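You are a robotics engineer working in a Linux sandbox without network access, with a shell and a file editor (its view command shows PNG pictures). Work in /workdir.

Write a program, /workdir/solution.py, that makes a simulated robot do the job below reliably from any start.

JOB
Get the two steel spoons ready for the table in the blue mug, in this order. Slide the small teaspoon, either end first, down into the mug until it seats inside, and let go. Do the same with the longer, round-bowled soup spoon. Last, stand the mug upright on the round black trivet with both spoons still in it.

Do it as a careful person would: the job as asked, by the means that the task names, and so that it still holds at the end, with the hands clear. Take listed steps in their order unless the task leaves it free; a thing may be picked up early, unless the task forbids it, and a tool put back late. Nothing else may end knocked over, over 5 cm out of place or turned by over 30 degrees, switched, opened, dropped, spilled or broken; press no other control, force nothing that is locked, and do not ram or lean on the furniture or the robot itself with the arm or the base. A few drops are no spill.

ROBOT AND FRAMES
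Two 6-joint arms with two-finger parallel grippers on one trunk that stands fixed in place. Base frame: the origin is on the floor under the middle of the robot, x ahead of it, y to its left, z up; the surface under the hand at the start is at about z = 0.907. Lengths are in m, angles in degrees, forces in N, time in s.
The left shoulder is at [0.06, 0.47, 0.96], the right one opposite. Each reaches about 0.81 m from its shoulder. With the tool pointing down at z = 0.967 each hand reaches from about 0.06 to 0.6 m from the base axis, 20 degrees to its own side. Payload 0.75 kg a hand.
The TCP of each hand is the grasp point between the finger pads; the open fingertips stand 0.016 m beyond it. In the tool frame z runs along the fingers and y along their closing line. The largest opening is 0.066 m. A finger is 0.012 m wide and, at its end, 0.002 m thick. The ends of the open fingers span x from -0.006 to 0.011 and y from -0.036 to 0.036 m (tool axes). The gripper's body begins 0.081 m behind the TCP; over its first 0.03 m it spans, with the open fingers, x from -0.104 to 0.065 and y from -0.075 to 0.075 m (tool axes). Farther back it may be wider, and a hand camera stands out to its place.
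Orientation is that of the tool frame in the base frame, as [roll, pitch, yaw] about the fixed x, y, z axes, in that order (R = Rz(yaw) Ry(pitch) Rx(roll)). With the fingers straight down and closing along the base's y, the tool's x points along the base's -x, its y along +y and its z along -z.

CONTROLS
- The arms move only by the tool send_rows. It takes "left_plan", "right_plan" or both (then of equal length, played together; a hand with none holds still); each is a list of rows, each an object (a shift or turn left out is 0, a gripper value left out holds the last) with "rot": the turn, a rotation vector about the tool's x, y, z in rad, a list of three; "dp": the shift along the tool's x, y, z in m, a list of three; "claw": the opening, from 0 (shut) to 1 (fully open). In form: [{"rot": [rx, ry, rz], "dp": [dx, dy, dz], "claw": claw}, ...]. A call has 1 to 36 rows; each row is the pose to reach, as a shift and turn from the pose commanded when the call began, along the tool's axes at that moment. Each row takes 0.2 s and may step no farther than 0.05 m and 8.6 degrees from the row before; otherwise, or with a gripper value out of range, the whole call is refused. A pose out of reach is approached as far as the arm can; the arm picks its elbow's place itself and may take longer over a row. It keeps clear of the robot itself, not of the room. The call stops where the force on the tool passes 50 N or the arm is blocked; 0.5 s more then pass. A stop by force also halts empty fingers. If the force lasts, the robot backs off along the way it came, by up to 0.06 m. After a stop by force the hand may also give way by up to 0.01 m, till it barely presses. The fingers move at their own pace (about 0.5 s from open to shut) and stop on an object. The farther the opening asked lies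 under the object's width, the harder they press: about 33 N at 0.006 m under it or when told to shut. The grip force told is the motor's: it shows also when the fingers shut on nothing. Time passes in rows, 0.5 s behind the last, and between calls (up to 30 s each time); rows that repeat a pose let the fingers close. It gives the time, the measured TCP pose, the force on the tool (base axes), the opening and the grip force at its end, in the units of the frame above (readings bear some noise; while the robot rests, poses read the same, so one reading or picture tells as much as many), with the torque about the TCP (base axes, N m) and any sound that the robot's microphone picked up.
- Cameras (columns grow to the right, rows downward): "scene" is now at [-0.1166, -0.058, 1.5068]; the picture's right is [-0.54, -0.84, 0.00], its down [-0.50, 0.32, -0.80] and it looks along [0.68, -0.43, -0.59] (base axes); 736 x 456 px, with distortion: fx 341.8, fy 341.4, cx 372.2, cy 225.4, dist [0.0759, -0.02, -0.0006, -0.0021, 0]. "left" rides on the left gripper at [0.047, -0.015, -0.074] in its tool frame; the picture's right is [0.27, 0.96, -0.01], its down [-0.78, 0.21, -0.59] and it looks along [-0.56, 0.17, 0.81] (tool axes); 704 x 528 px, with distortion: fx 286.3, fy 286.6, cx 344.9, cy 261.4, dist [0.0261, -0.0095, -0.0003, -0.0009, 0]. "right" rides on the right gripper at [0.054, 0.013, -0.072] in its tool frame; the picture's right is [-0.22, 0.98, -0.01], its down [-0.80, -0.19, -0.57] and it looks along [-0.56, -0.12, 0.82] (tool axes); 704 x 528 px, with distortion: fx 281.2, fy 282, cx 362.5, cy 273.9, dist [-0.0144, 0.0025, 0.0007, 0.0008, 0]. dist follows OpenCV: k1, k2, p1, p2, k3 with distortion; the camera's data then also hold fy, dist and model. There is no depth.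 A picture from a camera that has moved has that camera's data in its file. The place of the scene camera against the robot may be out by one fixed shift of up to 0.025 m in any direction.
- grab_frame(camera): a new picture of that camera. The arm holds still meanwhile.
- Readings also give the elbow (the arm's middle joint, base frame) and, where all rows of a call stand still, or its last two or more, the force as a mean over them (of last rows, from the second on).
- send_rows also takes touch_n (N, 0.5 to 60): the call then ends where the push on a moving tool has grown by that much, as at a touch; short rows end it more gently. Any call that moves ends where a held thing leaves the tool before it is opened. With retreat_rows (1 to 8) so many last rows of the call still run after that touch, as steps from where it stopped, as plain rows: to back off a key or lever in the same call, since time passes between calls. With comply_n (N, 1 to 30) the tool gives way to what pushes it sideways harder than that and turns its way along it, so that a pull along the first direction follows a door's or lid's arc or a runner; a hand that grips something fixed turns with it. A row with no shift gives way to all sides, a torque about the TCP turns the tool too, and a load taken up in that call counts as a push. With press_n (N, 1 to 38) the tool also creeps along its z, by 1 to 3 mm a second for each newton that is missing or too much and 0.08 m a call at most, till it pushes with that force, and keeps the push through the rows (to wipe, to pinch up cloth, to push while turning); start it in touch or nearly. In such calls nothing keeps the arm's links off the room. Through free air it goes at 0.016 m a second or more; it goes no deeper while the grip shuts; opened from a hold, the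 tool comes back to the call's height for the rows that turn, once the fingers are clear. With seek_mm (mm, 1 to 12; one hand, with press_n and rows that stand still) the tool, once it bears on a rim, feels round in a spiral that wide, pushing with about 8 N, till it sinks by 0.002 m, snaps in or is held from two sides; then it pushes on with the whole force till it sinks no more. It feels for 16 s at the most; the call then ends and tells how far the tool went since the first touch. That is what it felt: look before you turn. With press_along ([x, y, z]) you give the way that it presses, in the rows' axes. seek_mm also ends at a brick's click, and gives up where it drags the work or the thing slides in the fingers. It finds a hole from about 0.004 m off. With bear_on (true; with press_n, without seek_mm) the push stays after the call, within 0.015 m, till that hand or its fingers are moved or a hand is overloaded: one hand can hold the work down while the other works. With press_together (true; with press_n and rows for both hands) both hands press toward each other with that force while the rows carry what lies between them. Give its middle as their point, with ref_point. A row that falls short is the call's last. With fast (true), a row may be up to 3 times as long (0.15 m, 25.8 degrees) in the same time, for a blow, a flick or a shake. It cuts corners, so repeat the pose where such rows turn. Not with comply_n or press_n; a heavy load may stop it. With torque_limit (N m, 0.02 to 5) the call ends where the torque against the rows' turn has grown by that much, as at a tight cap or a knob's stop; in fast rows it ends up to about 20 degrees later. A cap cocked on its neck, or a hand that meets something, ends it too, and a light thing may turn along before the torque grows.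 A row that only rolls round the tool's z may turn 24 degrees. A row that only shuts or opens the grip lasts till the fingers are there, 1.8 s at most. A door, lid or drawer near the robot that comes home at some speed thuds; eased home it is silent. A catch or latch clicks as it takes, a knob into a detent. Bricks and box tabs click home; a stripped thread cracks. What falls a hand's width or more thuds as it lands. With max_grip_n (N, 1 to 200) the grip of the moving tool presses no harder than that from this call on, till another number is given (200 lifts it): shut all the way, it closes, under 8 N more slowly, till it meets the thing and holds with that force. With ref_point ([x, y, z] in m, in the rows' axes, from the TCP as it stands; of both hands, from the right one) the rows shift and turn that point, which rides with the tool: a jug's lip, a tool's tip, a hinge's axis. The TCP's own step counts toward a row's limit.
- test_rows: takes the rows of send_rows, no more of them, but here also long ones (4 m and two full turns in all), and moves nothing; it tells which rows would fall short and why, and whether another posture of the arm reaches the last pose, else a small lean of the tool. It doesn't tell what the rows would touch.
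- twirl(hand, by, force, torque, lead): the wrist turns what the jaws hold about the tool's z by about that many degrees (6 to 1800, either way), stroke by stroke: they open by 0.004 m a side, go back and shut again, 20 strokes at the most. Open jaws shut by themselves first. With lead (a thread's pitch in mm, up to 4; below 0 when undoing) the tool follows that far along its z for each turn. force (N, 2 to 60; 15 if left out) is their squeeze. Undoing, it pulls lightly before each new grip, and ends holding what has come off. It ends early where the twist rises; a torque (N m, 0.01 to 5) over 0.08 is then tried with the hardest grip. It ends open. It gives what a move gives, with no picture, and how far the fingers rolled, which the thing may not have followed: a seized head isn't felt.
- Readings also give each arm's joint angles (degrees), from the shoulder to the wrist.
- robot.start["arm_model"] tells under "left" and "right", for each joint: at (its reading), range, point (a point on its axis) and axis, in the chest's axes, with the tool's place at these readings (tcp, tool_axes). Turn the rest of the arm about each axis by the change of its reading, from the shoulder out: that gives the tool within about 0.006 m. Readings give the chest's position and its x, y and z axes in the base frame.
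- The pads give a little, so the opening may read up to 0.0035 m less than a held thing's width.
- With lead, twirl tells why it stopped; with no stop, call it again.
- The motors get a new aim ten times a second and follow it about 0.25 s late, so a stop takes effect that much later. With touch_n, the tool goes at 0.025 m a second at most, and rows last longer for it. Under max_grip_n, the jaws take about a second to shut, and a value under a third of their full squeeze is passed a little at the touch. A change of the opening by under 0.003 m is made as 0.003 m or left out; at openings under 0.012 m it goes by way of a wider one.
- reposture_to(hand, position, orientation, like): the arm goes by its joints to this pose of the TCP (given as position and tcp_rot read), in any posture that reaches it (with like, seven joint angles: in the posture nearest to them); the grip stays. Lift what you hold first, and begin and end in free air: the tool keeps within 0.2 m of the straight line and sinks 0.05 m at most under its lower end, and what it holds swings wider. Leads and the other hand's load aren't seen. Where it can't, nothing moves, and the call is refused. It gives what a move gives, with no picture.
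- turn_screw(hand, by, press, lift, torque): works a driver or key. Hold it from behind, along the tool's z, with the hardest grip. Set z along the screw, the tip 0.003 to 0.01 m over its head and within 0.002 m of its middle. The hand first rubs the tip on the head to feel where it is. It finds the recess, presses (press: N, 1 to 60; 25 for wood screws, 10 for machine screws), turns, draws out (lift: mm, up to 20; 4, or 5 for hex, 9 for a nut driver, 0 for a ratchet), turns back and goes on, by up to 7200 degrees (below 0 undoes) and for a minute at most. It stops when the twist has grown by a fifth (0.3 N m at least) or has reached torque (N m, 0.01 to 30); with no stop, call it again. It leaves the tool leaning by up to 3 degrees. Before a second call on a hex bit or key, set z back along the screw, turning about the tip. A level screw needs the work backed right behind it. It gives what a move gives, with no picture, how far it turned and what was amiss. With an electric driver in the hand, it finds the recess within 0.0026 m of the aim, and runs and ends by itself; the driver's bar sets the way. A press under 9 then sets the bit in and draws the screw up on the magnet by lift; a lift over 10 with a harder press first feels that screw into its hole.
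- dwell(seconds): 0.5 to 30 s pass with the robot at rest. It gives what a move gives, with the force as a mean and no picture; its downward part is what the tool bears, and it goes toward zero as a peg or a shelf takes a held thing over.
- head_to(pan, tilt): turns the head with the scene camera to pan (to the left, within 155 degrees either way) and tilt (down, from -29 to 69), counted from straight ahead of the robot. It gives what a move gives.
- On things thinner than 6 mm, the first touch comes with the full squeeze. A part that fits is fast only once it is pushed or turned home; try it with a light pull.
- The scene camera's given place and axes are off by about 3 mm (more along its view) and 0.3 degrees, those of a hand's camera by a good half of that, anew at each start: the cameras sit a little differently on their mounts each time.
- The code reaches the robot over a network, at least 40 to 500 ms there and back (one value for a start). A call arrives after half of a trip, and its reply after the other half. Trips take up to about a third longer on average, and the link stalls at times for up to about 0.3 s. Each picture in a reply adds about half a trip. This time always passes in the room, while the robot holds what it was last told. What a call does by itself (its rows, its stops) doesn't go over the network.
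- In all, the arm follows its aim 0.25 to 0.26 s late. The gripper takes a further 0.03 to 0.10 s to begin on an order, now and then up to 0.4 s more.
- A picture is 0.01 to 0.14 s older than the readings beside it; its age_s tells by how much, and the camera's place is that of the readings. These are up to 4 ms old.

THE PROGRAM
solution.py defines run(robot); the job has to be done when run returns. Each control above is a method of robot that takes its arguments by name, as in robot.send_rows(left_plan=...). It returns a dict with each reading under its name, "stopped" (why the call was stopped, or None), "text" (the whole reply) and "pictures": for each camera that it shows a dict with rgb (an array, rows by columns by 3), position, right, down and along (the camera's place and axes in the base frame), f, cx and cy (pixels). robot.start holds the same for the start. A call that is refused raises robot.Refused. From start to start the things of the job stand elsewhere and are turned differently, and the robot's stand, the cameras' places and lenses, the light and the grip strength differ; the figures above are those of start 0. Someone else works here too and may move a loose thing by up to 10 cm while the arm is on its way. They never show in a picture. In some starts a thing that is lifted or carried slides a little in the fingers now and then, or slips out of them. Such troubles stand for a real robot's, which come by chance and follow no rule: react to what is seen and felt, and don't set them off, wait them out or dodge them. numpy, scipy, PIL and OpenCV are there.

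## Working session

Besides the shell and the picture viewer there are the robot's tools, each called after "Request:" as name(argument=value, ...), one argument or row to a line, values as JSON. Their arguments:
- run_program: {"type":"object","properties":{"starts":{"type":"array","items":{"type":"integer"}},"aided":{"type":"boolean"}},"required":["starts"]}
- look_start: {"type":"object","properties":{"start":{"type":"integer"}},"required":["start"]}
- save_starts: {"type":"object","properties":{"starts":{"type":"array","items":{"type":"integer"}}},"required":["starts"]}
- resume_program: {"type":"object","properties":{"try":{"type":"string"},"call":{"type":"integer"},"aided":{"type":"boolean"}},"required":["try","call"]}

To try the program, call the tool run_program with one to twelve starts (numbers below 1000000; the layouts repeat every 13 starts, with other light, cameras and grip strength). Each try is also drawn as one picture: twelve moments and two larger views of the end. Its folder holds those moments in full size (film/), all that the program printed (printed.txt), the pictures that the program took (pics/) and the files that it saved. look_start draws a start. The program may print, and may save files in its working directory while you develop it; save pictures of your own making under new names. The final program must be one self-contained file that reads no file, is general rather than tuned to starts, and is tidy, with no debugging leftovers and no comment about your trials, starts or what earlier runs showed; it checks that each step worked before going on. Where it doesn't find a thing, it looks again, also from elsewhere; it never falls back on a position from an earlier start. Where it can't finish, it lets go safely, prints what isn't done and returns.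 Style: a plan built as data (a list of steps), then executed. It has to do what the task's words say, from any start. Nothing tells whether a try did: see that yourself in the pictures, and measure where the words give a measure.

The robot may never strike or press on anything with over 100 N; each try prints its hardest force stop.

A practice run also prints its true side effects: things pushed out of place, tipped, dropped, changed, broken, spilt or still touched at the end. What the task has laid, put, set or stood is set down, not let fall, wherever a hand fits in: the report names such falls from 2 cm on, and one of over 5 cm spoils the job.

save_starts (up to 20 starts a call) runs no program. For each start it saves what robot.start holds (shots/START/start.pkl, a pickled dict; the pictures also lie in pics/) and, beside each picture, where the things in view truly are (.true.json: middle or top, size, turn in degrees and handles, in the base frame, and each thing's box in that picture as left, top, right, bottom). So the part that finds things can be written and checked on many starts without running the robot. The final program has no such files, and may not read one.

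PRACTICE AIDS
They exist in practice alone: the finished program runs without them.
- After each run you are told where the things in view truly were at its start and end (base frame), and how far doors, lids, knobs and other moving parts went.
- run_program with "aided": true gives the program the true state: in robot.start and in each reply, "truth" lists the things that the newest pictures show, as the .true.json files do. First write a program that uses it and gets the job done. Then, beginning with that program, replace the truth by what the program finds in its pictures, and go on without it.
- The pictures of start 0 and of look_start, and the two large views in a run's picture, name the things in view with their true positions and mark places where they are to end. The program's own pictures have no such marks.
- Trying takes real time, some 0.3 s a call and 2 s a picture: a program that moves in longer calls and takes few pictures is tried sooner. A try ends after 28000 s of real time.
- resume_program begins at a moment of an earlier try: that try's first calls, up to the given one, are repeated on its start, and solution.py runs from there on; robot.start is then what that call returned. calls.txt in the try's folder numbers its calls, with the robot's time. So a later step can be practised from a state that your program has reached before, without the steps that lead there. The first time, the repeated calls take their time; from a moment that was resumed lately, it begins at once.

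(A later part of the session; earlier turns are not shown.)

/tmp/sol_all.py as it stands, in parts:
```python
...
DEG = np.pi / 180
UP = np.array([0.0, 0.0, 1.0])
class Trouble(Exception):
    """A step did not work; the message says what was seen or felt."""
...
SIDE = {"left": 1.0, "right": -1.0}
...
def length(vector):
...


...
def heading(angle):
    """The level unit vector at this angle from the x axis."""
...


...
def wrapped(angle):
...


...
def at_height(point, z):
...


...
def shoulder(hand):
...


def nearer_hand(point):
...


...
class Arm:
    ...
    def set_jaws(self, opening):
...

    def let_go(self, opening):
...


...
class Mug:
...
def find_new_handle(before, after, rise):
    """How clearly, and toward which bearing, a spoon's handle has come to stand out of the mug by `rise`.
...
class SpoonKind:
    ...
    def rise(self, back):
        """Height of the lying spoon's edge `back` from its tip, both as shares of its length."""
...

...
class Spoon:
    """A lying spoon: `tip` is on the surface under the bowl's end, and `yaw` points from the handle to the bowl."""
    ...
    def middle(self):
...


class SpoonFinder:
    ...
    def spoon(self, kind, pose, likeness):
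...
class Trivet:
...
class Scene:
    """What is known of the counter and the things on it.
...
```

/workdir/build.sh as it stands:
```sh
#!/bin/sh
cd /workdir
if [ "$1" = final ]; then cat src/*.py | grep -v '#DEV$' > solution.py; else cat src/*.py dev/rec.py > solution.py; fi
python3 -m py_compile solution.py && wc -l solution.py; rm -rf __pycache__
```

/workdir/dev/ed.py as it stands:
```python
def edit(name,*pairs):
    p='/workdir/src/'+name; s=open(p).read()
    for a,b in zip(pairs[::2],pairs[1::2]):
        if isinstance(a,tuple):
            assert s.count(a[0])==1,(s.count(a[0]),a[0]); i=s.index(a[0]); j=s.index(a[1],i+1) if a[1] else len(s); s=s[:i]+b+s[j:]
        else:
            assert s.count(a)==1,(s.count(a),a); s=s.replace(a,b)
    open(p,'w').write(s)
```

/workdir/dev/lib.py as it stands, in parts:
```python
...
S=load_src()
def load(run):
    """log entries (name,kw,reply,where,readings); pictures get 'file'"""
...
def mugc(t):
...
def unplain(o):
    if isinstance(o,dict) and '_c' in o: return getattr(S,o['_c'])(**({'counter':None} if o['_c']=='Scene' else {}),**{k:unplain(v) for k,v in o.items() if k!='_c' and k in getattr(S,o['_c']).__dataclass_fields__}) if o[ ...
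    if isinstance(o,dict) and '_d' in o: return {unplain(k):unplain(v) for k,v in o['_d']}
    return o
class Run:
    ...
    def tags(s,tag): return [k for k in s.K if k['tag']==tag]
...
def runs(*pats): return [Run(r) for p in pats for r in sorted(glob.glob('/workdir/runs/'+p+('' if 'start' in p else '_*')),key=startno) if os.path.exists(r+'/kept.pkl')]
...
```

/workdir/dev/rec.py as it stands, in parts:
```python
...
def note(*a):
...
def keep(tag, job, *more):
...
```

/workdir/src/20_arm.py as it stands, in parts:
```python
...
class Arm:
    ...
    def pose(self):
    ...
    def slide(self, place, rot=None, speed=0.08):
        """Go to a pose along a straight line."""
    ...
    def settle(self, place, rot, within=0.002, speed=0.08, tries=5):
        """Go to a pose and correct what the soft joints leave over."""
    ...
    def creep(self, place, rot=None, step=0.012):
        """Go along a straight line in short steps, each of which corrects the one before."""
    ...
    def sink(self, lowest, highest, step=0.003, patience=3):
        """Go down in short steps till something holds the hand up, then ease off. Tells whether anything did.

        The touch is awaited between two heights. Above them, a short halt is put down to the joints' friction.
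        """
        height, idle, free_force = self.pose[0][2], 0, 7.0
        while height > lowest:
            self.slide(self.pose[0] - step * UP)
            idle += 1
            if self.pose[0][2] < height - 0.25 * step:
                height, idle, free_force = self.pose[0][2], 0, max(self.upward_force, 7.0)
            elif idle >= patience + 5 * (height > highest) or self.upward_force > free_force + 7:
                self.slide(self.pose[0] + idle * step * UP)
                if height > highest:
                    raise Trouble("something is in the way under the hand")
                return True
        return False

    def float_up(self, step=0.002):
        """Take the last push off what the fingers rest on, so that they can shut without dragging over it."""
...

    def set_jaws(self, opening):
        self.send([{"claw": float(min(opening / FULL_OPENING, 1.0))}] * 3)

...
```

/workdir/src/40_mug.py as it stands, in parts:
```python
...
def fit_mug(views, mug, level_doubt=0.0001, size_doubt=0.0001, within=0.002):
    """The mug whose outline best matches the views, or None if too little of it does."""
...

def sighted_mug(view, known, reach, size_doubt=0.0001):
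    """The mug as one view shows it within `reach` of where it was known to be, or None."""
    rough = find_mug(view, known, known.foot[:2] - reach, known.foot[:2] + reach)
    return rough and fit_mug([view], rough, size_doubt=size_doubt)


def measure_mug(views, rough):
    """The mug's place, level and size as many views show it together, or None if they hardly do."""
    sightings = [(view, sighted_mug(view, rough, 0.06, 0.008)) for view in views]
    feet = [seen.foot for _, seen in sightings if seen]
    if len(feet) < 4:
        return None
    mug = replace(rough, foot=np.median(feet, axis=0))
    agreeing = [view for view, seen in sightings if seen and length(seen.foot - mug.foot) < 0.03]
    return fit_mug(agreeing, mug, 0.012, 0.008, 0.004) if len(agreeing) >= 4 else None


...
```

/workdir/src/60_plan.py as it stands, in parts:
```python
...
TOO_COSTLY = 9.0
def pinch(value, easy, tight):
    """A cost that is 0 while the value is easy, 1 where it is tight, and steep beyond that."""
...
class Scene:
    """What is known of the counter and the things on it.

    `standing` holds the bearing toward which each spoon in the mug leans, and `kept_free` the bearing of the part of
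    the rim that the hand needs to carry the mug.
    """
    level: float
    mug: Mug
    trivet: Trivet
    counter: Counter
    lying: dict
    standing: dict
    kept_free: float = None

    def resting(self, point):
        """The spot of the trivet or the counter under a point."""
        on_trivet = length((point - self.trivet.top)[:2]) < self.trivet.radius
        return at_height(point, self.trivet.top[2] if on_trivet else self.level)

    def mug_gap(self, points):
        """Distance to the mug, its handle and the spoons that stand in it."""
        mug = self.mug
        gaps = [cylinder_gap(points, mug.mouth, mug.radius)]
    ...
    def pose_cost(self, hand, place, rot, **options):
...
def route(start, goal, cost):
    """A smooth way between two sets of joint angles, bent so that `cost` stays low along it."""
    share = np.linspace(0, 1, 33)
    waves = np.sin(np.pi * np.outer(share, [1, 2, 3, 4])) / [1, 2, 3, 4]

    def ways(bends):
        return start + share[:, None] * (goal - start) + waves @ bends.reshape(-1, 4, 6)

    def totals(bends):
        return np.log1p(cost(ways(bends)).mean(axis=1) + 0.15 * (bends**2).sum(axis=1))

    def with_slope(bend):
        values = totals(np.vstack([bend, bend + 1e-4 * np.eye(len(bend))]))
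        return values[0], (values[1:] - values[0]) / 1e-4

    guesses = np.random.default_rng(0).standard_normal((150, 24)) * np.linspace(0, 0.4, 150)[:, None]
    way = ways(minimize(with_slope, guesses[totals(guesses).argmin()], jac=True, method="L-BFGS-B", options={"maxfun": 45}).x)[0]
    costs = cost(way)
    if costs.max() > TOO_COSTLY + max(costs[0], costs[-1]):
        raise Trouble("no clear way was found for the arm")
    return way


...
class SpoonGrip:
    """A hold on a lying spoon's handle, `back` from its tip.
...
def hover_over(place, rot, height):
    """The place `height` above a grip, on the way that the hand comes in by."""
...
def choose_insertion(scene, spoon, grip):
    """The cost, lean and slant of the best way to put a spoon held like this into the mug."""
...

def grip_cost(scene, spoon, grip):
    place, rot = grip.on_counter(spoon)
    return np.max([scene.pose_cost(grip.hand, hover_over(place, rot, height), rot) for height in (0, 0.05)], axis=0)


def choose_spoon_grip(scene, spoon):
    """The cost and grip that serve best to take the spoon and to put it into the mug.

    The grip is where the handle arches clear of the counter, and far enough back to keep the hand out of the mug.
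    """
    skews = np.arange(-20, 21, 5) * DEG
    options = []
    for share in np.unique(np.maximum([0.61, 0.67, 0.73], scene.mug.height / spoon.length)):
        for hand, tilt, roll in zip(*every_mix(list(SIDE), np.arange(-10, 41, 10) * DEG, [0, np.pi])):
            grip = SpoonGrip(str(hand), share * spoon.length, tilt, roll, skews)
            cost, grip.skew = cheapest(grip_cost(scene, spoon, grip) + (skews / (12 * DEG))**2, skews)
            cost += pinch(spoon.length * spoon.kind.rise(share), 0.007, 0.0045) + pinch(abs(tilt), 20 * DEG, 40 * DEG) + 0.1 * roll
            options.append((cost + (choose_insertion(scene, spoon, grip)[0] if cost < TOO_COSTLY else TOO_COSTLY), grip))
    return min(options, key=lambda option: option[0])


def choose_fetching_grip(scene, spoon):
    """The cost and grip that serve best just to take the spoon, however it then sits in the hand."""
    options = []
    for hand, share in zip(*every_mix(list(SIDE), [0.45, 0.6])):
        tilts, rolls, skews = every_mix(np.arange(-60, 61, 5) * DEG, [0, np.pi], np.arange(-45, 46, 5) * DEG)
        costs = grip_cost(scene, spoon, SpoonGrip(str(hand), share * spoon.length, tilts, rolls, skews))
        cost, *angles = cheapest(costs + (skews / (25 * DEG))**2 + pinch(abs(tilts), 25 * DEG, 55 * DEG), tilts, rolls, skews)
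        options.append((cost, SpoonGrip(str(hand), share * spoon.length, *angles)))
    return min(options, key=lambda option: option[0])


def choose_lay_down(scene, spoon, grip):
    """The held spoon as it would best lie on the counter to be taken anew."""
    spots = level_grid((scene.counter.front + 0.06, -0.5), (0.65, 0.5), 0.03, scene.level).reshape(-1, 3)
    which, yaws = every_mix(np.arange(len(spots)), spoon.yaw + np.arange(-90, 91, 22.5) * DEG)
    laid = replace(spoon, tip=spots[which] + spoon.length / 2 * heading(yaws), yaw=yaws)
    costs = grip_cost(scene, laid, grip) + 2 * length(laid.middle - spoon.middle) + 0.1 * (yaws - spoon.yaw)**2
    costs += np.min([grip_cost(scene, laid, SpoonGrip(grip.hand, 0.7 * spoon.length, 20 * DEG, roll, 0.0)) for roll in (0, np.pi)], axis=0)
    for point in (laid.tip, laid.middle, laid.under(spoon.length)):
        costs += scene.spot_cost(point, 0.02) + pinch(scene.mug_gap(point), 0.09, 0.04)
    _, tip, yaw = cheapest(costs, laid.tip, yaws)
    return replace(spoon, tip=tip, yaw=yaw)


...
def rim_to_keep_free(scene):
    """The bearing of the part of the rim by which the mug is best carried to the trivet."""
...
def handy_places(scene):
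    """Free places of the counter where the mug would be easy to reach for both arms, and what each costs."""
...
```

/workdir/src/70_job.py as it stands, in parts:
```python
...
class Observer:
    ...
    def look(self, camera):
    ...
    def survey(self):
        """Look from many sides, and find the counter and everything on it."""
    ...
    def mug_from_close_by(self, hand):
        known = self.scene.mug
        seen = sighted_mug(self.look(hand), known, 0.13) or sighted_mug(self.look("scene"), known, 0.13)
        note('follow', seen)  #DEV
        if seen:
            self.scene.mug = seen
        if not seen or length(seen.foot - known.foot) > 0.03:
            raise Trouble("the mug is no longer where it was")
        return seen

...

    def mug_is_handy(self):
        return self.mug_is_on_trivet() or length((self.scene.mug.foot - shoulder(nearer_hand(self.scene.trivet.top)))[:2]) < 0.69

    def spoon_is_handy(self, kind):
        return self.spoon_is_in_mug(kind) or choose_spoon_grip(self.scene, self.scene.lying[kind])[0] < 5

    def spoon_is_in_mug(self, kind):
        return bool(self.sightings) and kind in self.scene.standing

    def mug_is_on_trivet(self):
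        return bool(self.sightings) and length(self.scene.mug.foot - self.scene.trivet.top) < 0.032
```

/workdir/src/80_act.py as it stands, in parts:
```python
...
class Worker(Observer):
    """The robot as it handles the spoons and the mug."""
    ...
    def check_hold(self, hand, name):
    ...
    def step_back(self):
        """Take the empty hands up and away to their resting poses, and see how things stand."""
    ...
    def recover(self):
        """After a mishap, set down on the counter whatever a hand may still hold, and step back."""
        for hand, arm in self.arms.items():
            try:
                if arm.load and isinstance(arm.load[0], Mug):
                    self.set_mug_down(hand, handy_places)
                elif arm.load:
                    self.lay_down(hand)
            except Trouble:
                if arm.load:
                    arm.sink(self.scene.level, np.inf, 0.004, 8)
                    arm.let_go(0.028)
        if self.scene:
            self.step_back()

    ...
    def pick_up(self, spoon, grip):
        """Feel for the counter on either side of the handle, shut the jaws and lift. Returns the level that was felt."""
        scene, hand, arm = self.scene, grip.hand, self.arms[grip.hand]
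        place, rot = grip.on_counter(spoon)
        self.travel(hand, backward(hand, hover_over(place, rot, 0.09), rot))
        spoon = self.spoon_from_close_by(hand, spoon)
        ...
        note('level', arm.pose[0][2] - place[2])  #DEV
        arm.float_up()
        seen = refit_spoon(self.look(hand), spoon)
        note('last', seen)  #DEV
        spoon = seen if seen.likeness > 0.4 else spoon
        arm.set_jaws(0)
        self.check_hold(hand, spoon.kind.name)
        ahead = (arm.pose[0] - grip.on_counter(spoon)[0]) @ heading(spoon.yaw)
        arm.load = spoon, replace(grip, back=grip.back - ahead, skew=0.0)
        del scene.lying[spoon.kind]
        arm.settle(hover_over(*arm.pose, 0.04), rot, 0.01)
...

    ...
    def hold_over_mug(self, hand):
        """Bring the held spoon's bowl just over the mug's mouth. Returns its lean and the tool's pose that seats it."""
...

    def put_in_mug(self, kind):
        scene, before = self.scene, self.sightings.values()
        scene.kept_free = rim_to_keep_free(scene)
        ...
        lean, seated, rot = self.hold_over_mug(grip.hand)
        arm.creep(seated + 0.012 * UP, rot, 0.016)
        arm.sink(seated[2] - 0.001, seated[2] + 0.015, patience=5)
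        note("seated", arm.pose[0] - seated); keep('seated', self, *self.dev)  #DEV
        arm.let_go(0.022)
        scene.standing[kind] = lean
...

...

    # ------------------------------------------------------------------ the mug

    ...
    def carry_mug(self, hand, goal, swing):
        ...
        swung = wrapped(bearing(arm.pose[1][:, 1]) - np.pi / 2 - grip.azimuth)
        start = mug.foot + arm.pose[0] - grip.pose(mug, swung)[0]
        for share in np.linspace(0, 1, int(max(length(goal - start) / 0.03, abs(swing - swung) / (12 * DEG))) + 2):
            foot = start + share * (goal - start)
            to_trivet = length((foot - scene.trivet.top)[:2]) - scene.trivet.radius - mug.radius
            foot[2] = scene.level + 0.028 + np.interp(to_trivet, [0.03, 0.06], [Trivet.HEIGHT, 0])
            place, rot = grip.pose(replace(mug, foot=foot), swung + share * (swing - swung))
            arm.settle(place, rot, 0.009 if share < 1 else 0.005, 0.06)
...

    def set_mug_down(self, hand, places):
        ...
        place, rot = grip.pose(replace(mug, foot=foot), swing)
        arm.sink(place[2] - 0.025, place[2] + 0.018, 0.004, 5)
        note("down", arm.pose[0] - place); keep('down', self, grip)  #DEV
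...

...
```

```bash
cd /workdir/dev; python3 - <<'E'
from ed import edit
edit('20_arm.py', ('        height, idle, free_force = self.pose[0][2], 0, 7.0', '    def set_jaws'), '''        push = 0.0
        while (height := self.pose[0][2]) > lowest:
            self.slide(self.pose[0] - step * UP)
            push = np.clip(push + step - 3 * (height - self.pose[0][2]), 0, push + step)
            if push > (patience - 0.7 + 5 * (height > highest)) * step or (push > step / 2 and self.upward_force > 13):
                self.ease_off(push)
                if height > highest:
                    raise Trouble("something is in the way under the hand")
                return True
        return False

    def ease_off(self, push, step=0.002):
        """Take the push off what the hand rests on, without lifting it clear."""
        rest = self.pose[0]
        for count in range(16):
            self.slide(at_height(rest, self.pose[0][2] + (step if count else push / 2)))
            if self.pose[0][2] > rest[2] + 0.0003:
                break
            rest[2] = min(rest[2], self.pose[0][2])
        self.slide(rest - 0.3 * count * step * UP)

''')
edit('40_mug.py', 'def sighted_mug(view, known, reach, size_doubt=0.0001):', 'def sighted_mug(view, known, reach, **doubts):',
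 'fit_mug([view], rough, size_doubt=size_doubt)', 'fit_mug([view], rough, **doubts)',
 'sighted_mug(view, rough, 0.06, 0.008)', 'sighted_mug(view, rough, 0.06, size_doubt=0.008)')
edit('70_job.py', '''        seen = sighted_mug(self.look(hand), known, 0.13) or sighted_mug(self.look("scene"), known, 0.13)
''', '''        like = replace(known, foot=self.scene.resting(known.foot))
        seen = sighted_mug(self.look(hand), like, 0.13, level_doubt=0.005) or sighted_mug(self.look("scene"), like, 0.13)
''')
edit('60_plan.py', '''    the rim that the hand needs to carry the mug.
''', '''    the rim that the hand needs to carry the mug. `missed` holds the grips that have just failed to lift a spoon.
''', '''    kept_free: float = None
''', '''    kept_free: float = None
    missed: tuple = ()
''', '''    return np.max([scene.pose_cost(grip.hand, hover_over(place, rot, height), rot) for height in (0, 0.05)], axis=0)
''', '''    repeat = sum(np.exp(-((grip.back - miss.back) / 0.008)**2 - ((grip.tilt - miss.tilt) / (20 * DEG))**2) for miss in scene.missed)
    return np.max([scene.pose_cost(grip.hand, hover_over(place, rot, height), rot) for height in (0, 0.05)], axis=0) + repeat
''', 'np.unique(np.maximum([0.61, 0.67, 0.73], scene.mug.height / spoon.length))', '(0.61, 0.64, 0.67, 0.7, 0.73)',
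'''            cost += pinch(spoon.length * spoon.kind.rise(share), 0.007, 0.0045) + pinch(abs(tilt), 20 * DEG, 40 * DEG) + 0.1 * roll
''', '''            cost += pinch(spoon.length * spoon.kind.rise(share), 0.007, 0.005) + pinch(grip.back, 0.105, 0.135)
            cost += pinch(abs(tilt), 20 * DEG, 40 * DEG) + 0.1 * roll
''', '''        options.append((cost, SpoonGrip(str(hand), share * spoon.length, *angles)))''', '''        options.append((cost + 1.5 * pinch(share, 0.45, 0.6), SpoonGrip(str(hand), share * spoon.length, *angles)))''')
edit('80_act.py', '''        arm.float_up()
        seen =''', '''        seen =''', '''        arm.float_up()
        arm.let_go''', '''        arm.let_go''',
'''            foot[2] = scene.level + 0.028 + np.interp(to_trivet, [0.03, 0.06], [Trivet.HEIGHT, 0])
''', '''            foot[2] = level + 0.028 + np.interp(to_trivet, [0.03, 0.06], [Trivet.HEIGHT, 0])
''', '''        start = mug.foot + arm.pose[0] - grip.pose(mug, swung)[0]
''', '''        start = mug.foot + arm.pose[0] - grip.pose(mug, swung)[0]
        level = scene.level + mug.foot[2] - scene.resting(mug.foot)[2]
''', 'arm.sink(place[2] - 0.025, place[2] + 0.018, 0.004, 5)', 'arm.sink(place[2] - 0.025, place[2] + 0.018, 0.004, 5)')
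E
grep -n "sink(" ../src/*.py; cat t_plan.py
```

```text
../src/20_arm.py:106:    def sink(self, lowest, highest, step=0.003, patience=3):
../src/80_act.py:38:                    arm.sink(self.scene.level, np.inf, 0.004, 8)
../src/80_act.py:57:        if not arm.sink(place[2] - 0.013, place[2] + 0.01):
../src/80_act.py:94:        arm.sink(place[2] - 0.01, place[2] + 0.012, patience=5)
../src/80_act.py:139:        arm.sink(seated[2] - 0.001, seated[2] + 0.015, patience=5)
../src/80_act.py:215:        arm.sink(place[2] - 0.025, place[2] + 0.018, 0.004, 5)
from t_cal import *
def scene_of(run):
    T=truth0(startno(run)); z=T['mug']['foot_top_z'][0]
    mug=S.Mug(mugc(T['mug']),T['mug']['size'][1]/2,T['mug']['size'][2],np.radians(T['mug']['yaw']))
    tr=S.Trivet(S.at_height(T['trivet']['centre'],z+0.018),T['trivet']['size'][0]/2)
    ly={}
    for k in (S.TEASPOON,S.SOUP_SPOON):
        t=T[k.name]; y=np.radians(t['yaw']); ly[k]=S.Spoon(k,S.at_height(t['centre'],z)+t['size'][0]/2*S.heading(y),y,t['size'][0])
    f=run+'/counter.pkl'
    if not os.path.exists(f):
        o=survey(run); pickle.dump(S.Counter(o['left']+o['right']+o['scene'][1:],z,[(mug.foot,0.1),(tr.top,0.115)]+[(s.middle,s.length/2+0.02) for s in ly.values()]),open(f,'wb'))
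    return S.Scene(z,mug,tr,pickle.load(open(f,'rb')),ly)
d=lambda a:np.degrees(a).round().astype(int)
if __name__=='__main__':
  for run in RUNS:
    sc=scene_of(run); t=time.time(); line=f'{startno(run):2d}'
    for k in (S.TEASPOON,S.SOUP_SPOON):
        sp=sc.lying[k]; c,g=S.choose_spoon_grip(sc,sp); ci,lean,sl=S.choose_insertion(sc,sp,g)
        line+=f' | {c:5.1f} {g.hand[0]} {g.back/sp.length:.2f} t{d(g.tilt):3d} r{d(g.roll):3d} sk{d(g.skew):3d} ins {ci:4.1f} {d(lean):4d} {d(sl):2d}'; sc.standing[k]=lean
    c,g=S.choose_mug_grip(sc,'right',*S.trivet_places(sc,'right')); c2,foot,sw=S.choose_set_down(sc,g,*S.trivet_places(sc,'right'))
    print(line,f'| mug {c:5.1f} az{d(g.azimuth)} t{d(g.tilt)} s{g.side} down {c2:.1f} sw{d(sw)} {S.length(foot-sc.trivet.top):.3f}',round(time.time()-t,1))
```

```bash
cd /workdir/dev; python3 acc.py 018 | grep -v "w0.0" | cut -c1-200; python3 tr.py 018_start9 244 279 "soup spoon" | cut -c1-120
```

```text
start0    mug[-4,-2,1] h-3 triv[-9,0] s[-4,-2] r[-6,-2] l[-6,-3]
      99 r tea lat4 back100/134 z15 dyaw1 tilt0>0>2 w6.8 F33 | over [-2,-3,-1] low14 bel97/132 t20 tilt69(68) w6.8 | seated [-5,-2,2] low2
      151 r sou lat2 back111/170 z15 dyaw-0 tilt0>0>1 w7.5 F33 | over [-2,-3,5] low19 bel111/170 t20 tilt69(68) w7.5 | seated [5,-2,8] low13
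start2    mug[-1,-3,0] h3 triv[-4,-4] s[-1,-3] r[0,-4] l[-3,-2]
      157 l tea lat-3 back105/143 z19 dyaw-3 tilt13>13>14 w6.8 F22 | over [3,-1,-4] low11 bel92/139 t20 tilt85(82) w6.4 | seated [-5,1,-1] low2
      222 r sou lat-1 back115/181 z16 dyaw0 tilt0>1>13 w8.4 F22
      254 r sou lat-2 back113/181 z16 dyaw-2 tilt13>13>12 w8.0 F22 | over [-4,-1,2] low12 bel113/183 t10 tilt71(68) w8.0 | seated [-5,-1,2] low0
start5    mug[-3,-4,-1] h1 triv[-8,-2] s[-3,-4] r[-8,-3] l[-2,-3]
      90 l tea lat-1 back55/147 z16 dyaw10 tilt18>38>47 w9.4 F24
      141 l tea lat1 back102/147 z18 dyaw-1 tilt0>0>1 w7.1 F24 | over [2,0,0] low17 bel98/147 t10 tilt81(82) w7.1 | seated [-4,-1,3] low5
      282 r sou lat1 back115/187 z14 dyaw-2 tilt13>13>12 w8.5 F24 | over [-4,1,1] low12 bel115/185 t10 tilt83(82) w8.5 | seated [-6,1,2] low3
start6    mug[5,0,2] h-3 triv[-5,2] s[5,0] r[-6,2] l[4,3]
      93 l tea lat4 back82/137 z22 dyaw-1 tilt0>4>5 w5.3 F33
      134 l tea lat4 back85/137 z18 dyaw-1 tilt5>5>3 w5.7 F32
      188 l tea lat6 back92/137 z19 dyaw0 tilt0>0>1 w6.3 F33 | over [-2,5,0] low12 bel87/135 t20 tilt69(68) w6.3 | seated [-6,4,2] low3
      248 r sou lat4 back120/175 z14 dyaw0 tilt0>0>2 w8.8 F32 | over [-1,1,0] low14 bel120/175 t0 tilt75(75) w8.8 | seated [-2,1,2] low3
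start8    mug[4,0,2] h-3 triv[-2,4] s[4,0] r[-6,4] l[2,3]
      93 l tea lat-5 back76/134 z23 dyaw10 tilt0>88>18 w1.8 F28
      124 l tea lat-6 back77/134 z20 dyaw11 tilt18>87>18 w1.6 F28
      155 l tea lat-6 back76/134 z18 dyaw10 tilt18>86>18 w1.6 F28
      186 l tea lat-7 back82/134 z18 dyaw1 tilt18>2>3 w5.9 F28
      249 l tea lat-5 back100/134 z19 dyaw-0 tilt5>5>7 w6.8 F28 | over [-3,1,4] low17 bel101/133 t20 tilt68(68) w6.8 | seated [-3,1,4] low4
      308 r sou lat4 back108/171 z19 dyaw1 tilt0>2>3 w7.4 F28 | over [3,5,4] low16 bel108/170 t10 tilt67(68) w7.4 | seated [3,5,4] low4
start9    mug[-1,0,-2] h9 triv[2,0] s[-1,0] r[7,1] l[-3,1]
      185 r tea lat-1 back83/147 z22 dyaw-2 tilt0>0>1 w6.1 F33 | over [3,2,2] low16 bel84/146 t30 tilt71(68) w6.0 | seated [1,1,3] low3
      246 r sou lat-3 back138/187 z22 dyaw1 tilt0>2>3 w9.2 F33 | over [13,1,21] low36 bel134/185 t30 tilt90(82) w8.2 | seated [14,1,25] low27
start10   mug[-3,-1,-1] h0 triv[-6,-3] s[-3,-1] r[-2,-2] l[-5,-1]
      89 l tea lat-3 back93/133 z21 dyaw-3 tilt0>0>1 w6.3 F21 | over [0,-3,0] low18 bel90/134 t20 tilt76(75) w6.6 | seated [0,-2,1] low4
      151 r sou lat-1 back102/169 z15 dyaw-1 tilt0>5>6 w7.3 F21
      183 r sou lat1 back103/169 z20 dyaw0 tilt0>3>2 w7.9 F21 | over [4,4,4] low20 bel109/170 t-10 tilt75(75) w7.6 | seated [4,5,4] low4
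start12   mug[-8,-1,1] h8 triv[-2,-1] s[-8,-1] r[5,0] l[-9,-1]
      95 l tea lat3 back73/132 z16 dyaw0 tilt0>6>12 w5.4 F33
      183 l tea lat4 back56/132 z14 dyaw1 tilt0>9>11 w4.4 F33
      267 l tea lat5 back57/132 z14 dyaw1 tilt0>8>9 w4.4 F33
      356 l tea lat4 back57/132 z14 dyaw1 tilt5>7>8 w4.8 F33
      410 l tea lat4 back56/132 z14 dyaw3 tilt5>15>18 w4.4 F33
      477 l tea lat4 back56/132 z14 dyaw3 tilt18>17>19 w4.4 F33
      597 l tea lat6 back103/132 z18 dyaw2 tilt5>4>18 w6.8 F33
244 float_up 1 375 [ 382 -129  925] tilt30.3 w35.9 ([341, -113, 912], 902, 156.0, 0)  
246 put_in_mug 3 377 [ 383 -129  924] tilt30.3 w9.2 ([342, -111, 912], 901, 152.0, 2)  
247 settle 4 378 [ 391 -129  958] tilt30.3 w9.2 ([351, -111, 946], 935, 152.0, 3)  
248 carry_spoo 30 386 [ 499 -176 1042] tilt21.9 w9.0 ([518, -157, 1013], 955, 30.0, 35)  
249 carry_spoo 30 392 [ 435   -8 1163] tilt49.8 w9.0 ([430, 0, 1120], 1026, -119.0, 87)  
252 carry_spoo 21 398 [ 528 -219 1097] tilt22.8 w8.7 ([519, -225, 1058], 972, -116.0, 60)  
253 carry_spoo 20 403 [ 425  -26 1198] tilt52.0 w8.2 ([422, -11, 1166], 1072, -174.0, 90)  
256 settle 4 405 [ 418  -29 1161] tilt52.5 w8.2 ([416, -14, 1129], 1035, 118.0, 90)  
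257 settle 1 406 [ 419  -28 1161] tilt52.7 w8.2 ([416, -13, 1129], 1035, 94.0, 90)  
258 settle 1 407 [ 419  -28 1165] tilt52.7 w8.2 ([416, -12, 1133], 1039, 42.0, 91)  
259 settle 1 408 [ 418  -26 1163] tilt52.7 w8.2 ([416, -11, 1131], 1037, 92.0, 91)  
260 settle 1 409 [ 421  -26 1156] tilt52.0 w8.2 ([418, -12, 1124], 1030, -175.0, 90)  
263 creep 2 411 [ 423  -27 1137] tilt51.4 w8.2 ([419, -12, 1104], 1010, -152.0, 89)  
264 creep 2 412 [ 424  -28 1115] tilt50.8 w8.2 ([420, -14, 1082], 988, -141.0, 89)  
265 creep 1 413 [ 422  -30 1109] tilt51.9 w8.2 ([419, -16, 1077], 983, -156.0, 90)  
266 creep 2 414 [ 420  -32 1096] tilt52.0 w8.2 ([417, -18, 1064], 970, -180.0, 90)  
267 creep 2 416 [ 418  -34 1081] tilt52.0 w7.8 ([415, -18, 1053], 959, -128.0, 89)  
268 creep 2 417 [ 419  -36 1068] tilt52.6 w7.8 ([416, -20, 1041], 947, -132.0, 90)  
269 sink 1 418 [ 419  -36 1065] tilt52.6 w7.8 ([416, -20, 1037], 944, -116.0, 90)  
270 sink 1 419 [ 419  -37 1062] tilt52.6 w7.8 ([416, -20, 1034], 940, -107.0, 90)  
271 sink 1 420 [ 418  -37 1060] tilt52.7 w7.8 ([416, -21, 1032], 938, -89.0, 90)  
272 sink 1 420 [ 418  -37 1057] tilt52.7 w7.8 ([416, -21, 1029], 936, -85.0, 90)  
273 sink 1 421 [ 418  -37 1054] tilt52.7 w7.8 ([415, -21, 1026], 933, -83.0, 90)  
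274 sink 1 422 [ 418  -37 1053] tilt52.9 w7.8 ([415, -21, 1025], 931, -33.0, 90)  
275 sink 1 423 [ 418  -38 1051] tilt52.8 w7.8 ([415, -21, 1023], 929, -8.0, 90)  
276 put_in_mug 3 425 [ 418  -38 1051] tilt52.8 w21.9 ([419, -6, 986], 897, -99.0, 62)  
277 creep 2 426 [ 417  -42 1050] tilt51.2 w21.9 ([419, -6, 986], 897, -99.0, 62)  
278 creep 2 427 [ 417  -47 1070] tilt52.0 w21.9 ([419, -6, 986], 897, -99.0, 62)  
```

```bash
cd /workdir/dev; python3 - <<'E'
from ed import edit
edit('20_arm.py', ('        """Go down in short steps till', '    def ease_off'), '''        """Go down in short steps till something holds the hand up, then ease off.

        The touch is awaited between two heights. Above them, a short halt is put down to the joints' friction.
        """
        push = 0.0
        while (height := self.pose[0][2]) > lowest:
            self.slide(self.pose[0] - step * UP)
            push = np.clip(push + step - 3 * (height - self.pose[0][2]), 0, push + step)
            if push > (patience - 0.7 + 5 * (height > highest)) * step or (push > step / 2 and self.upward_force > 13):
                break
        if push > step / 2:
            self.ease_off(push)

''')
edit('60_plan.py', '''    guesses = np.random''', '''    if abs(goal - start).max() < 15 * DEG:
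        return ways(np.zeros(24))[0]
    guesses = np.random''')
edit('80_act.py', '''        if not arm.sink(place[2] - 0.013, place[2] + 0.01):
''', '''        arm.sink(place[2] - 0.014, place[2] + 0.01)
        if not -0.014 < arm.pose[0][2] - place[2] < 0.012:
''', '''        arm.creep(seated + 0.012 * UP, rot, 0.016)
        arm.sink(seated[2] - 0.001, seated[2] + 0.015, patience=5)
        note("seated", arm.pose[0] - seated); keep('seated', self, *self.dev)  #DEV
''', '''        self.lower_into_mug(grip.hand, seated, rot)
        note("seated", arm.pose[0] - seated); keep('seated', self, *self.dev)  #DEV
''', '''    def put_in_mug(self, kind):
''', '''    def lower_into_mug(self, hand, seated, rot):
        """Slide the held spoon down till it meets the mug's floor. If it sticks on the way, draw it out again."""
        arm = self.arms[hand]
        over, spare = arm.pose[0], np.clip(arm.load[1].back - self.scene.mug.height, 0.006, 0.03)
        try:
            arm.creep(seated + 0.012 * UP, rot, 0.016)
            arm.sink(seated[2] - spare, seated[2] + 0.015, patience=4)
            if arm.pose[0][2] > seated[2] + 0.025:
                raise Trouble("the spoon does not go down into the mug")
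        except Trouble:
            if arm.load:
                arm.settle(over + 0.03 * UP, rot, 0.01)
            raise

    def put_in_mug(self, kind):
''')
E
cat > t_plan.py <<'E'
from lib import *
import time
d=lambda a:np.degrees(a).round().astype(int)
class Free:
    front=0.25
    def clutter_gap(s,p): return np.ones(p.shape[:-1])
for R in runs(*sys.argv[1:]):
    line=R.name[9:].ljust(3); t=time.time()
    for kind in S.SPOONS:
        ks=[k for k in R.tags('observe') if kind in k['scene'].lying and kind not in k['scene'].standing]
        if not ks: continue
        sc=ks[-1]['scene']; sc.counter=Free(); sc.kept_free=S.rim_to_keep_free(sc)
        sp=sc.lying[kind]; c,g=S.choose_spoon_grip(sc,sp); ci,lean,sl=S.choose_insertion(sc,sp,g)
        line+=f' | {c:5.1f} {g.hand[0]} {g.back/sp.length:.2f} ({g.back*1000:.0f}/{sp.length*1000:.0f}/h{sc.mug.height*1000:.0f}) t{d(g.tilt):3d} r{d(g.roll):3d} sk{d(g.skew):3d} ins {ci:4.1f} {d(lean):4d} {d(sl):2d}'
    print(line,round(time.time()-t,1))
E
python3 t_plan.py 018 012_start1 012_start3 012_start4 012_start7 012_start11
```

```text
0   |   0.4 r 0.67 (89/132/h92) t 30 r  0 sk  0 ins  0.0    0 22 |   0.0 r 0.61 (104/170/h92) t 20 r  0 sk  0 ins  0.0  -20 22 0.5
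2   |   1.9 l 0.70 (97/139/h98) t 20 r  0 sk  0 ins  1.5    0  8 |   0.1 r 0.61 (112/183/h98) t 10 r  0 sk  0 ins  0.1   30 22 0.5
5   |   2.4 l 0.67 (99/147/h95) t 10 r  0 sk  0 ins  2.4  -20  8 |   0.5 r 0.61 (113/185/h94) t 20 r  0 sk  0 ins  0.4    0 15 0.5
6   |   0.2 l 0.67 (90/135/h90) t 20 r  0 sk  0 ins  0.1   20 22 |   0.2 r 0.61 (107/175/h90) t 10 r  0 sk  0 ins  0.2   40 15 0.5
8   |   0.8 l 0.67 (89/133/h99) t 30 r  0 sk  0 ins  0.4  -30 15 |   0.1 r 0.61 (104/170/h99) t 20 r  0 sk  0 ins  0.1   30 15 0.5
9   |   1.1 r 0.67 (98/146/h92) t 30 r  0 sk  5 ins  0.1   80 15 |   2.0 r 0.70 (129/185/h92) t 30 r  0 sk -5 ins  0.1   80 15 0.5
10  |   0.8 l 0.67 (90/134/h90) t 20 r  0 sk  5 ins  0.3   10 15 |   1.4 r 0.67 (114/170/h90) t-10 r  0 sk -5 ins  0.6  100 22 0.3
12  |   3.5 l 0.70 (92/131/h101) t 20 r  0 sk-10 ins  1.8    0 22 |   0.5 r 0.67 (112/167/h101) t 10 r  0 sk  0 ins  0.4   30  8 0.5
1   |   0.3 l 0.67 (94/140/h99) t 30 r  0 sk  0 ins  0.1  -10 22 |   1.4 r 0.67 (116/173/h99) t  0 r  0 sk  0 ins  0.6   30 15 0.4
3   |  22.4 l 0.73 (91/125/h102) t 10 r  0 sk  5 ins 18.5  -80 22 |   0.3 r 0.61 (110/180/h102) t 20 r  0 sk  0 ins  0.3   10  8 0.4
4   |   5.7 l 0.70 (89/128/h99) t 30 r  0 sk  0 ins  4.7  -40  8 |   0.0 r 0.67 (107/159/h99) t 20 r  0 sk  0 ins  0.0  -20 22 0.5
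7   |  26.8 l 0.61 (77/127/h103) t 10 r  0 sk-20 ins 35.8   40 15 |   0.1 r 0.64 (113/176/h103) t 20 r  0 sk  0 ins  0.0   20 22 0.4
11  |   3.3 l 0.70 (100/143/h100) t 10 r  0 sk  5 ins  2.2  -30 15 |   0.2 r 0.61 (118/193/h100) t 20 r  0 sk  0 ins  0.0    0 22 0.4
```

```bash
cd /workdir/dev; cat > t_ins.py <<'E'
from lib import *
class Free:
    front=0.25
    def clutter_gap(s,p): return np.ones(p.shape[:-1])
D=S.DEG
for L,h in((.125,.103),(.131,.101),(.139,.096),(.148,.1)):
    line=f'{L} {h}: '
    for r in (.45,.5,.55,.6,.63,.66,.69,.72):
        sc=S.Scene(.907,S.Mug(S.at_height(S.shoulder('left')+r*S.heading(-.8),.907),.038,h,2.),S.Trivet(np.array([2,2,.9]),.09),Free(),{},{})
        sp=S.Spoon(S.TEASPOON,np.zeros(3),0,L); o=[]
        for sh in(.61,.64,.67,.7,.73):
            for t in range(-10,41,10):
                g=S.SpoonGrip('left',sh*L,t*D,0,0); c,lean,sl=S.choose_insertion(sc,sp,g)
                o.append((c+S.pinch(L*sp.kind.rise(sh),.007,.005)+S.pinch(abs(t),20,40),sh,t,round(sl/D)))
        b=min(o); line+=f' r{r}:{b[0]:.1f}({b[1]},{b[2]},{b[3]})'
    print(line)
for s in range(26):
    f=f'/workdir/shots/{s}/pics/000_scene.true.json'
    if not os.path.exists(f): continue
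    T={t['name']:t for c in('scene','left','right') for t in json.load(open(f.replace('scene',c)))['things']}
    if 'mug' not in T or 'teaspoon' not in T: continue
    m=mugc(T['mug']); print(s,'mug r',[round(S.length((m-S.shoulder(h))[:2]),2) for h in S.SIDE],'h',T['mug']['size'][2],'tea',T['teaspoon']['size'][0],[round(S.length((T['teaspoon']['centre']-S.shoulder(h))[:2]),2) for h in S.SIDE])
E
python3 t_ins.py | sed 's/np.float64//g'
```

```text
0.125 0.103:  r0.45:2.0(0.67,40,22) r0.5:2.0(0.67,40,22) r0.55:2.0(0.67,40,15) r0.6:2.2(0.7,30,15) r0.63:3.4(0.7,30,8) r0.66:8.0(0.73,20,15) r0.69:11.4(0.73,20,8) r0.72:25.9(0.67,20,15)
0.131 0.101:  r0.45:1.1(0.7,30,22) r0.5:1.1(0.7,30,22) r0.55:1.1(0.7,30,22) r0.6:1.2(0.67,30,15) r0.63:1.6(0.7,30,8) r0.66:3.4(0.73,20,8) r0.69:5.1(0.7,20,8) r0.72:14.7(0.73,10,8)
0.139 0.096:  r0.45:0.3(0.67,30,22) r0.5:0.3(0.67,30,22) r0.55:0.3(0.67,30,22) r0.6:0.4(0.67,20,22) r0.63:0.5(0.67,20,15) r0.66:0.8(0.7,20,8) r0.69:1.5(0.67,20,8) r0.72:2.8(0.7,10,8)
0.148 0.1:  r0.45:0.2(0.7,20,22) r0.5:0.2(0.7,20,22) r0.55:0.2(0.7,20,22) r0.6:0.3(0.7,20,15) r0.63:0.4(0.67,20,15) r0.66:0.7(0.67,20,8) r0.69:1.4(0.7,10,8) r0.72:4.2(0.73,0,8)
0 mug r [(0.74), (0.43)] h 0.091 tea 0.134 [(0.84), (0.54)]
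1 mug r [(0.56), (0.76)] h 0.1 tea 0.143 [(0.39), (0.94)]
2 mug r [(0.63), (0.74)] h 0.097 tea 0.143 [(0.45), (0.82)]
3 mug r [(0.58), (0.69)] h 0.101 tea 0.135 [(0.48), (0.86)]
4 mug r [(0.64), (0.48)] h 0.098 tea 0.129 [(0.49), (0.73)]
5 mug r [(0.69), (0.6)] h 0.094 tea 0.147 [(0.74), (0.79)]
6 mug r [(0.49), (0.65)] h 0.089 tea 0.137 [(0.6), (0.79)]
7 mug r [(0.65), (0.54)] h 0.103 tea 0.136 [(0.46), (0.82)]
8 mug r [(0.57), (0.6)] h 0.098 tea 0.134 [(0.6), (0.77)]
9 mug r [(0.64), (0.74)] h 0.092 tea 0.147 [(0.51), (0.63)]
10 mug r [(0.54), (0.61)] h 0.089 tea 0.133 [(0.57), (0.76)]
11 mug r [(0.7), (0.71)] h 0.101 tea 0.15 [(0.48), (0.63)]
12 mug r [(0.56), (0.66)] h 0.1 tea 0.132 [(0.63), (0.9)]
13 mug r [(0.74), (0.43)] h 0.091 tea 0.134 [(0.84), (0.54)]
14 mug r [(0.56), (0.76)] h 0.1 tea 0.143 [(0.39), (0.94)]
15 mug r [(0.63), (0.74)] h 0.097 tea 0.143 [(0.45), (0.82)]
16 mug r [(0.58), (0.69)] h 0.101 tea 0.135 [(0.48), (0.86)]
17 mug r [(0.64), (0.48)] h 0.098 tea 0.129 [(0.49), (0.73)]
18 mug r [(0.69), (0.6)] h 0.094 tea 0.147 [(0.74), (0.79)]
19 mug r [(0.49), (0.65)] h 0.089 tea 0.137 [(0.6), (0.79)]
20 mug r [(0.65), (0.54)] h 0.103 tea 0.136 [(0.46), (0.82)]
21 mug r [(0.57), (0.6)] h 0.098 tea 0.134 [(0.6), (0.77)]
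22 mug r [(0.64), (0.74)] h 0.092 tea 0.147 [(0.51), (0.63)]
23 mug r [(0.54), (0.61)] h 0.089 tea 0.133 [(0.57), (0.76)]
24 mug r [(0.7), (0.71)] h 0.101 tea 0.15 [(0.48), (0.63)]
25 mug r [(0.56), (0.66)] h 0.1 tea 0.132 [(0.63), (0.9)]
```

```bash
cd /workdir/dev; python3 - <<'E'
from ed import edit
edit('60_plan.py', '''def grip_cost(scene, spoon, grip):
''', '''def insertion_cost(scene, spoon, hand):
    """How hard it is for this hand to put the spoon into the mug, given a good grip."""
    return min(choose_insertion(scene, spoon, SpoonGrip(hand, 0.7 * spoon.length, tilt * DEG, 0.0, 0.0))[0] for tilt in (10, 20, 30))


def grip_cost(scene, spoon, grip):
''', '''    costs += np.min([grip_cost(scene, laid, SpoonGrip(grip.hand, 0.7 * spoon.length, 20 * DEG, roll, 0.0)) for roll in (0, np.pi)], axis=0)
''', '''    costs += np.min([grip_cost(scene, laid, SpoonGrip(hand, 0.7 * spoon.length, 20 * DEG, 0.0, 0.0)) + insertion_cost(scene, spoon, hand)
                     for hand in SIDE], axis=0)
''')
edit('70_job.py', ('    def mug_is_handy', '    def spoon_is_in_mug'), '''    def mug_is_handy(self):
        """Whether the hands that fetch the spoons and serve the trivet reach the mug well, or as well as can be."""
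        scene = self.scene
        for_trivet = self.mug_is_on_trivet() or length((scene.mug.foot - shoulder(nearer_hand(scene.trivet.top)))[:2]) < 0.69
        for_spoons = all(insertion_cost(scene, spoon, nearer_hand(spoon.middle)) < 3.5 or self.spoon_is_handy(kind)
                         for kind, spoon in scene.lying.items())
        return (for_trivet and for_spoons) or length(handy_places(scene)[0] - scene.mug.foot).min() < 0.015

    def spoon_is_handy(self, kind):
        return self.spoon_is_in_mug(kind) or choose_spoon_grip(self.scene, self.scene.lying[kind])[0] < 5.5

''')
edit('80_act.py', '''        arm.set_jaws(0)
        self.check_hold(hand, spoon.kind.name)
''', '''        scene.missed += (grip,)
        arm.set_jaws(0)
        self.check_hold(hand, spoon.kind.name)
''', '''        self.check_hold(hand, spoon.kind.name)
        return spoon.tip[2]
''', '''        self.check_hold(hand, spoon.kind.name)
        scene.missed = ()
        return spoon.tip[2]
''', ('    def put_in_mug', '    # ------------------------------------------------------------------ the mug'), '''    def seat_spoon(self, hand):
        """Seat the held spoon in the mug, let go and step back."""
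        arm = self.arms[hand]
        lean, seated, rot = self.hold_over_mug(hand)
        self.lower_into_mug(hand, seated, rot)
        note("seated", arm.pose[0] - seated); keep('seated', self, *self.dev)  #DEV
        self.scene.standing[arm.load[0].kind] = lean
        arm.let_go(0.021)
        arm.creep(arm.pose[0] - 0.05 * rot[:, 2] + 0.035 * UP, rot)
        self.step_back()

    def put_in_mug(self, kind):
        scene, before = self.scene, self.sightings.values()
        scene.kept_free = rim_to_keep_free(scene)
        spoon = scene.lying[kind]
        cost, grip = choose_spoon_grip(scene, spoon)
        note('grip', cost, grip)  #DEV
        if cost > 1.5 * TOO_COSTLY:
            raise Trouble(f"no grip gets the {kind.name} from where it lies into the mug")
        by_own_camera = self.sightings[grip.hand][1]
        felt_level = self.pick_up(spoon, grip)
        scene.mug.foot = (by_own_camera or scene.mug).foot + (felt_level - scene.level) * UP
        try:
            self.seat_spoon(grip.hand)
        except Trouble as trouble:
            print(f"With the {kind.name} in hand: {trouble}")
            note('TROUBLE', trouble)  #DEV
            self.recover()
        self.check_seated(spoon, before)

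    def check_seated(self, spoon, before):
        """See that the spoon's handle now stands out of the mug, or that a spoon let go in it lies nowhere around."""
        kind = spoon.kind
        clearness, lean = find_new_handle(before, self.sightings.values(), 0.85 * spoon.length - self.scene.mug.height + 0.003)
        note('handle', clearness, lean / DEG)  #DEV
        if clearness < 0.22 and kind not in self.scene.lying:
            self.survey()
        lying, standing = self.scene.lying, self.scene.standing
        if clearness < 0.22 and kind in lying:
            standing.pop(kind, None)
        elif clearness > 0.3 and kind not in lying and abs(wrapped(lean - standing.get(kind, lean))) < 45 * DEG:
            standing[kind] = lean
        if kind not in standing:
            raise Trouble(f"the {kind.name} is not in the mug")

''')
E
cd ..; ./build.sh; cd dev; python3 - <<'E'
from lib import *
import time
class Free:
    front=0.25
    def clutter_gap(s,p): return np.ones(p.shape[:-1])
for R in runs('012'):
    k=R.tags('observe')[0]; sc=k['scene']; sc.counter=Free()
    w=S.Worker.__new__(S.Worker); w.scene=sc; w.sightings={1:1}; t=time.time()
    line=f"{R.name} handy {w.mug_is_handy()} {[ (round(S.insertion_cost(sc,s,S.nearer_hand(s.middle)),1),round(S.choose_spoon_grip(sc,s)[0],1)) for s in sc.lying.values()]}".replace('np.float64','')
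    if S.TEASPOON in sc.lying and not w.spoon_is_handy(S.TEASPOON):
        sp=sc.lying.pop(S.TEASPOON); c,g=S.choose_fetching_grip(sc,sp); l=S.choose_lay_down(sc,sp,S.replace(g,skew=0)); c2,g2=S.choose_spoon_grip(sc,l)
        line+=f" fetch {c:.1f} {g.hand} {g.back/sp.length:.2f} t{g.tilt/S.DEG:.0f} sk{g.skew/S.DEG:.0f} -> {l.middle[:2]} {l.yaw/S.DEG:.0f} then {c2:.1f} {g2.hand}"
    print(line,round(time.time()-t,1))
E
```

```text
1700 solution.py
012_start0 handy True [((0.0), (0.5)), ((0.0), (0.0))] 0.6
012_start1 handy False [((26.0), (9.0)), ((0.8), (1.2))] 0.6
012_start2 handy False [((1.4), (1.6)), ((26.0), (3.1))] 0.8
012_start3 handy False [((1.4), (14.7)), ((2.8), (1.6))] fetch 0.0 left 0.45 t-25 sk0 -> [0.49 0.28] -133 then 2.3 left 0.8
012_start4 handy True [((1.5), (2.2)), ((0.0), (0.0))] 0.6
012_start5 handy True [((0.5), (0.5)), ((2.1), (37.9))] fetch 5.8 left 0.45 t-50 sk45 -> [0.37 0.1 ] 78 then 0.7 right 0.7
012_start6 handy True [((0.7), (0.5)), ((0.0), (35.7))] fetch 0.4 left 0.45 t-30 sk-15 -> [0.52 0.22] -116 then 0.6 left 0.7
012_start7 handy False [((0.2), (0.3)), ((4.5), (16.9))] fetch 0.0 left 0.45 t-25 sk0 -> [0.34 0.1 ] 73 then 2.1 right 1.0
012_start8 handy True [((0.4), (35.0)), ((0.5), (0.4))] fetch 0.0 left 0.45 t-30 sk0 -> [0.52 0.22] 58 then 0.7 left 0.7
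012_start11 handy False [((7.9), (7.5)), ((25.9), (3.5))] fetch 0.0 left 0.45 t-25 sk0 -> [0.4 0.1] 219 then 6.3 left 0.9
012_start12 handy True [((0.9), (35.6)), ((1.0), (1.1))] fetch 0.0 left 0.45 t-25 sk0 -> [0.52 0.31] 87 then 1.8 left 0.7
```

```bash
cd /workdir/dev; python3 - <<'E'
from ed import edit
edit('70_job.py','nearer_hand(spoon.middle)) < 3.5','nearer_hand(spoon.middle)) < 6')
edit('80_act.py','''        if clearness < 0.22 and kind not in self.scene.lying:
''','''        if kind not in self.scene.lying and (clearness < 0.22 or kind not in self.scene.standing):
''')
E
cd ..; ./build.sh
```

```text
1700 solution.py
```

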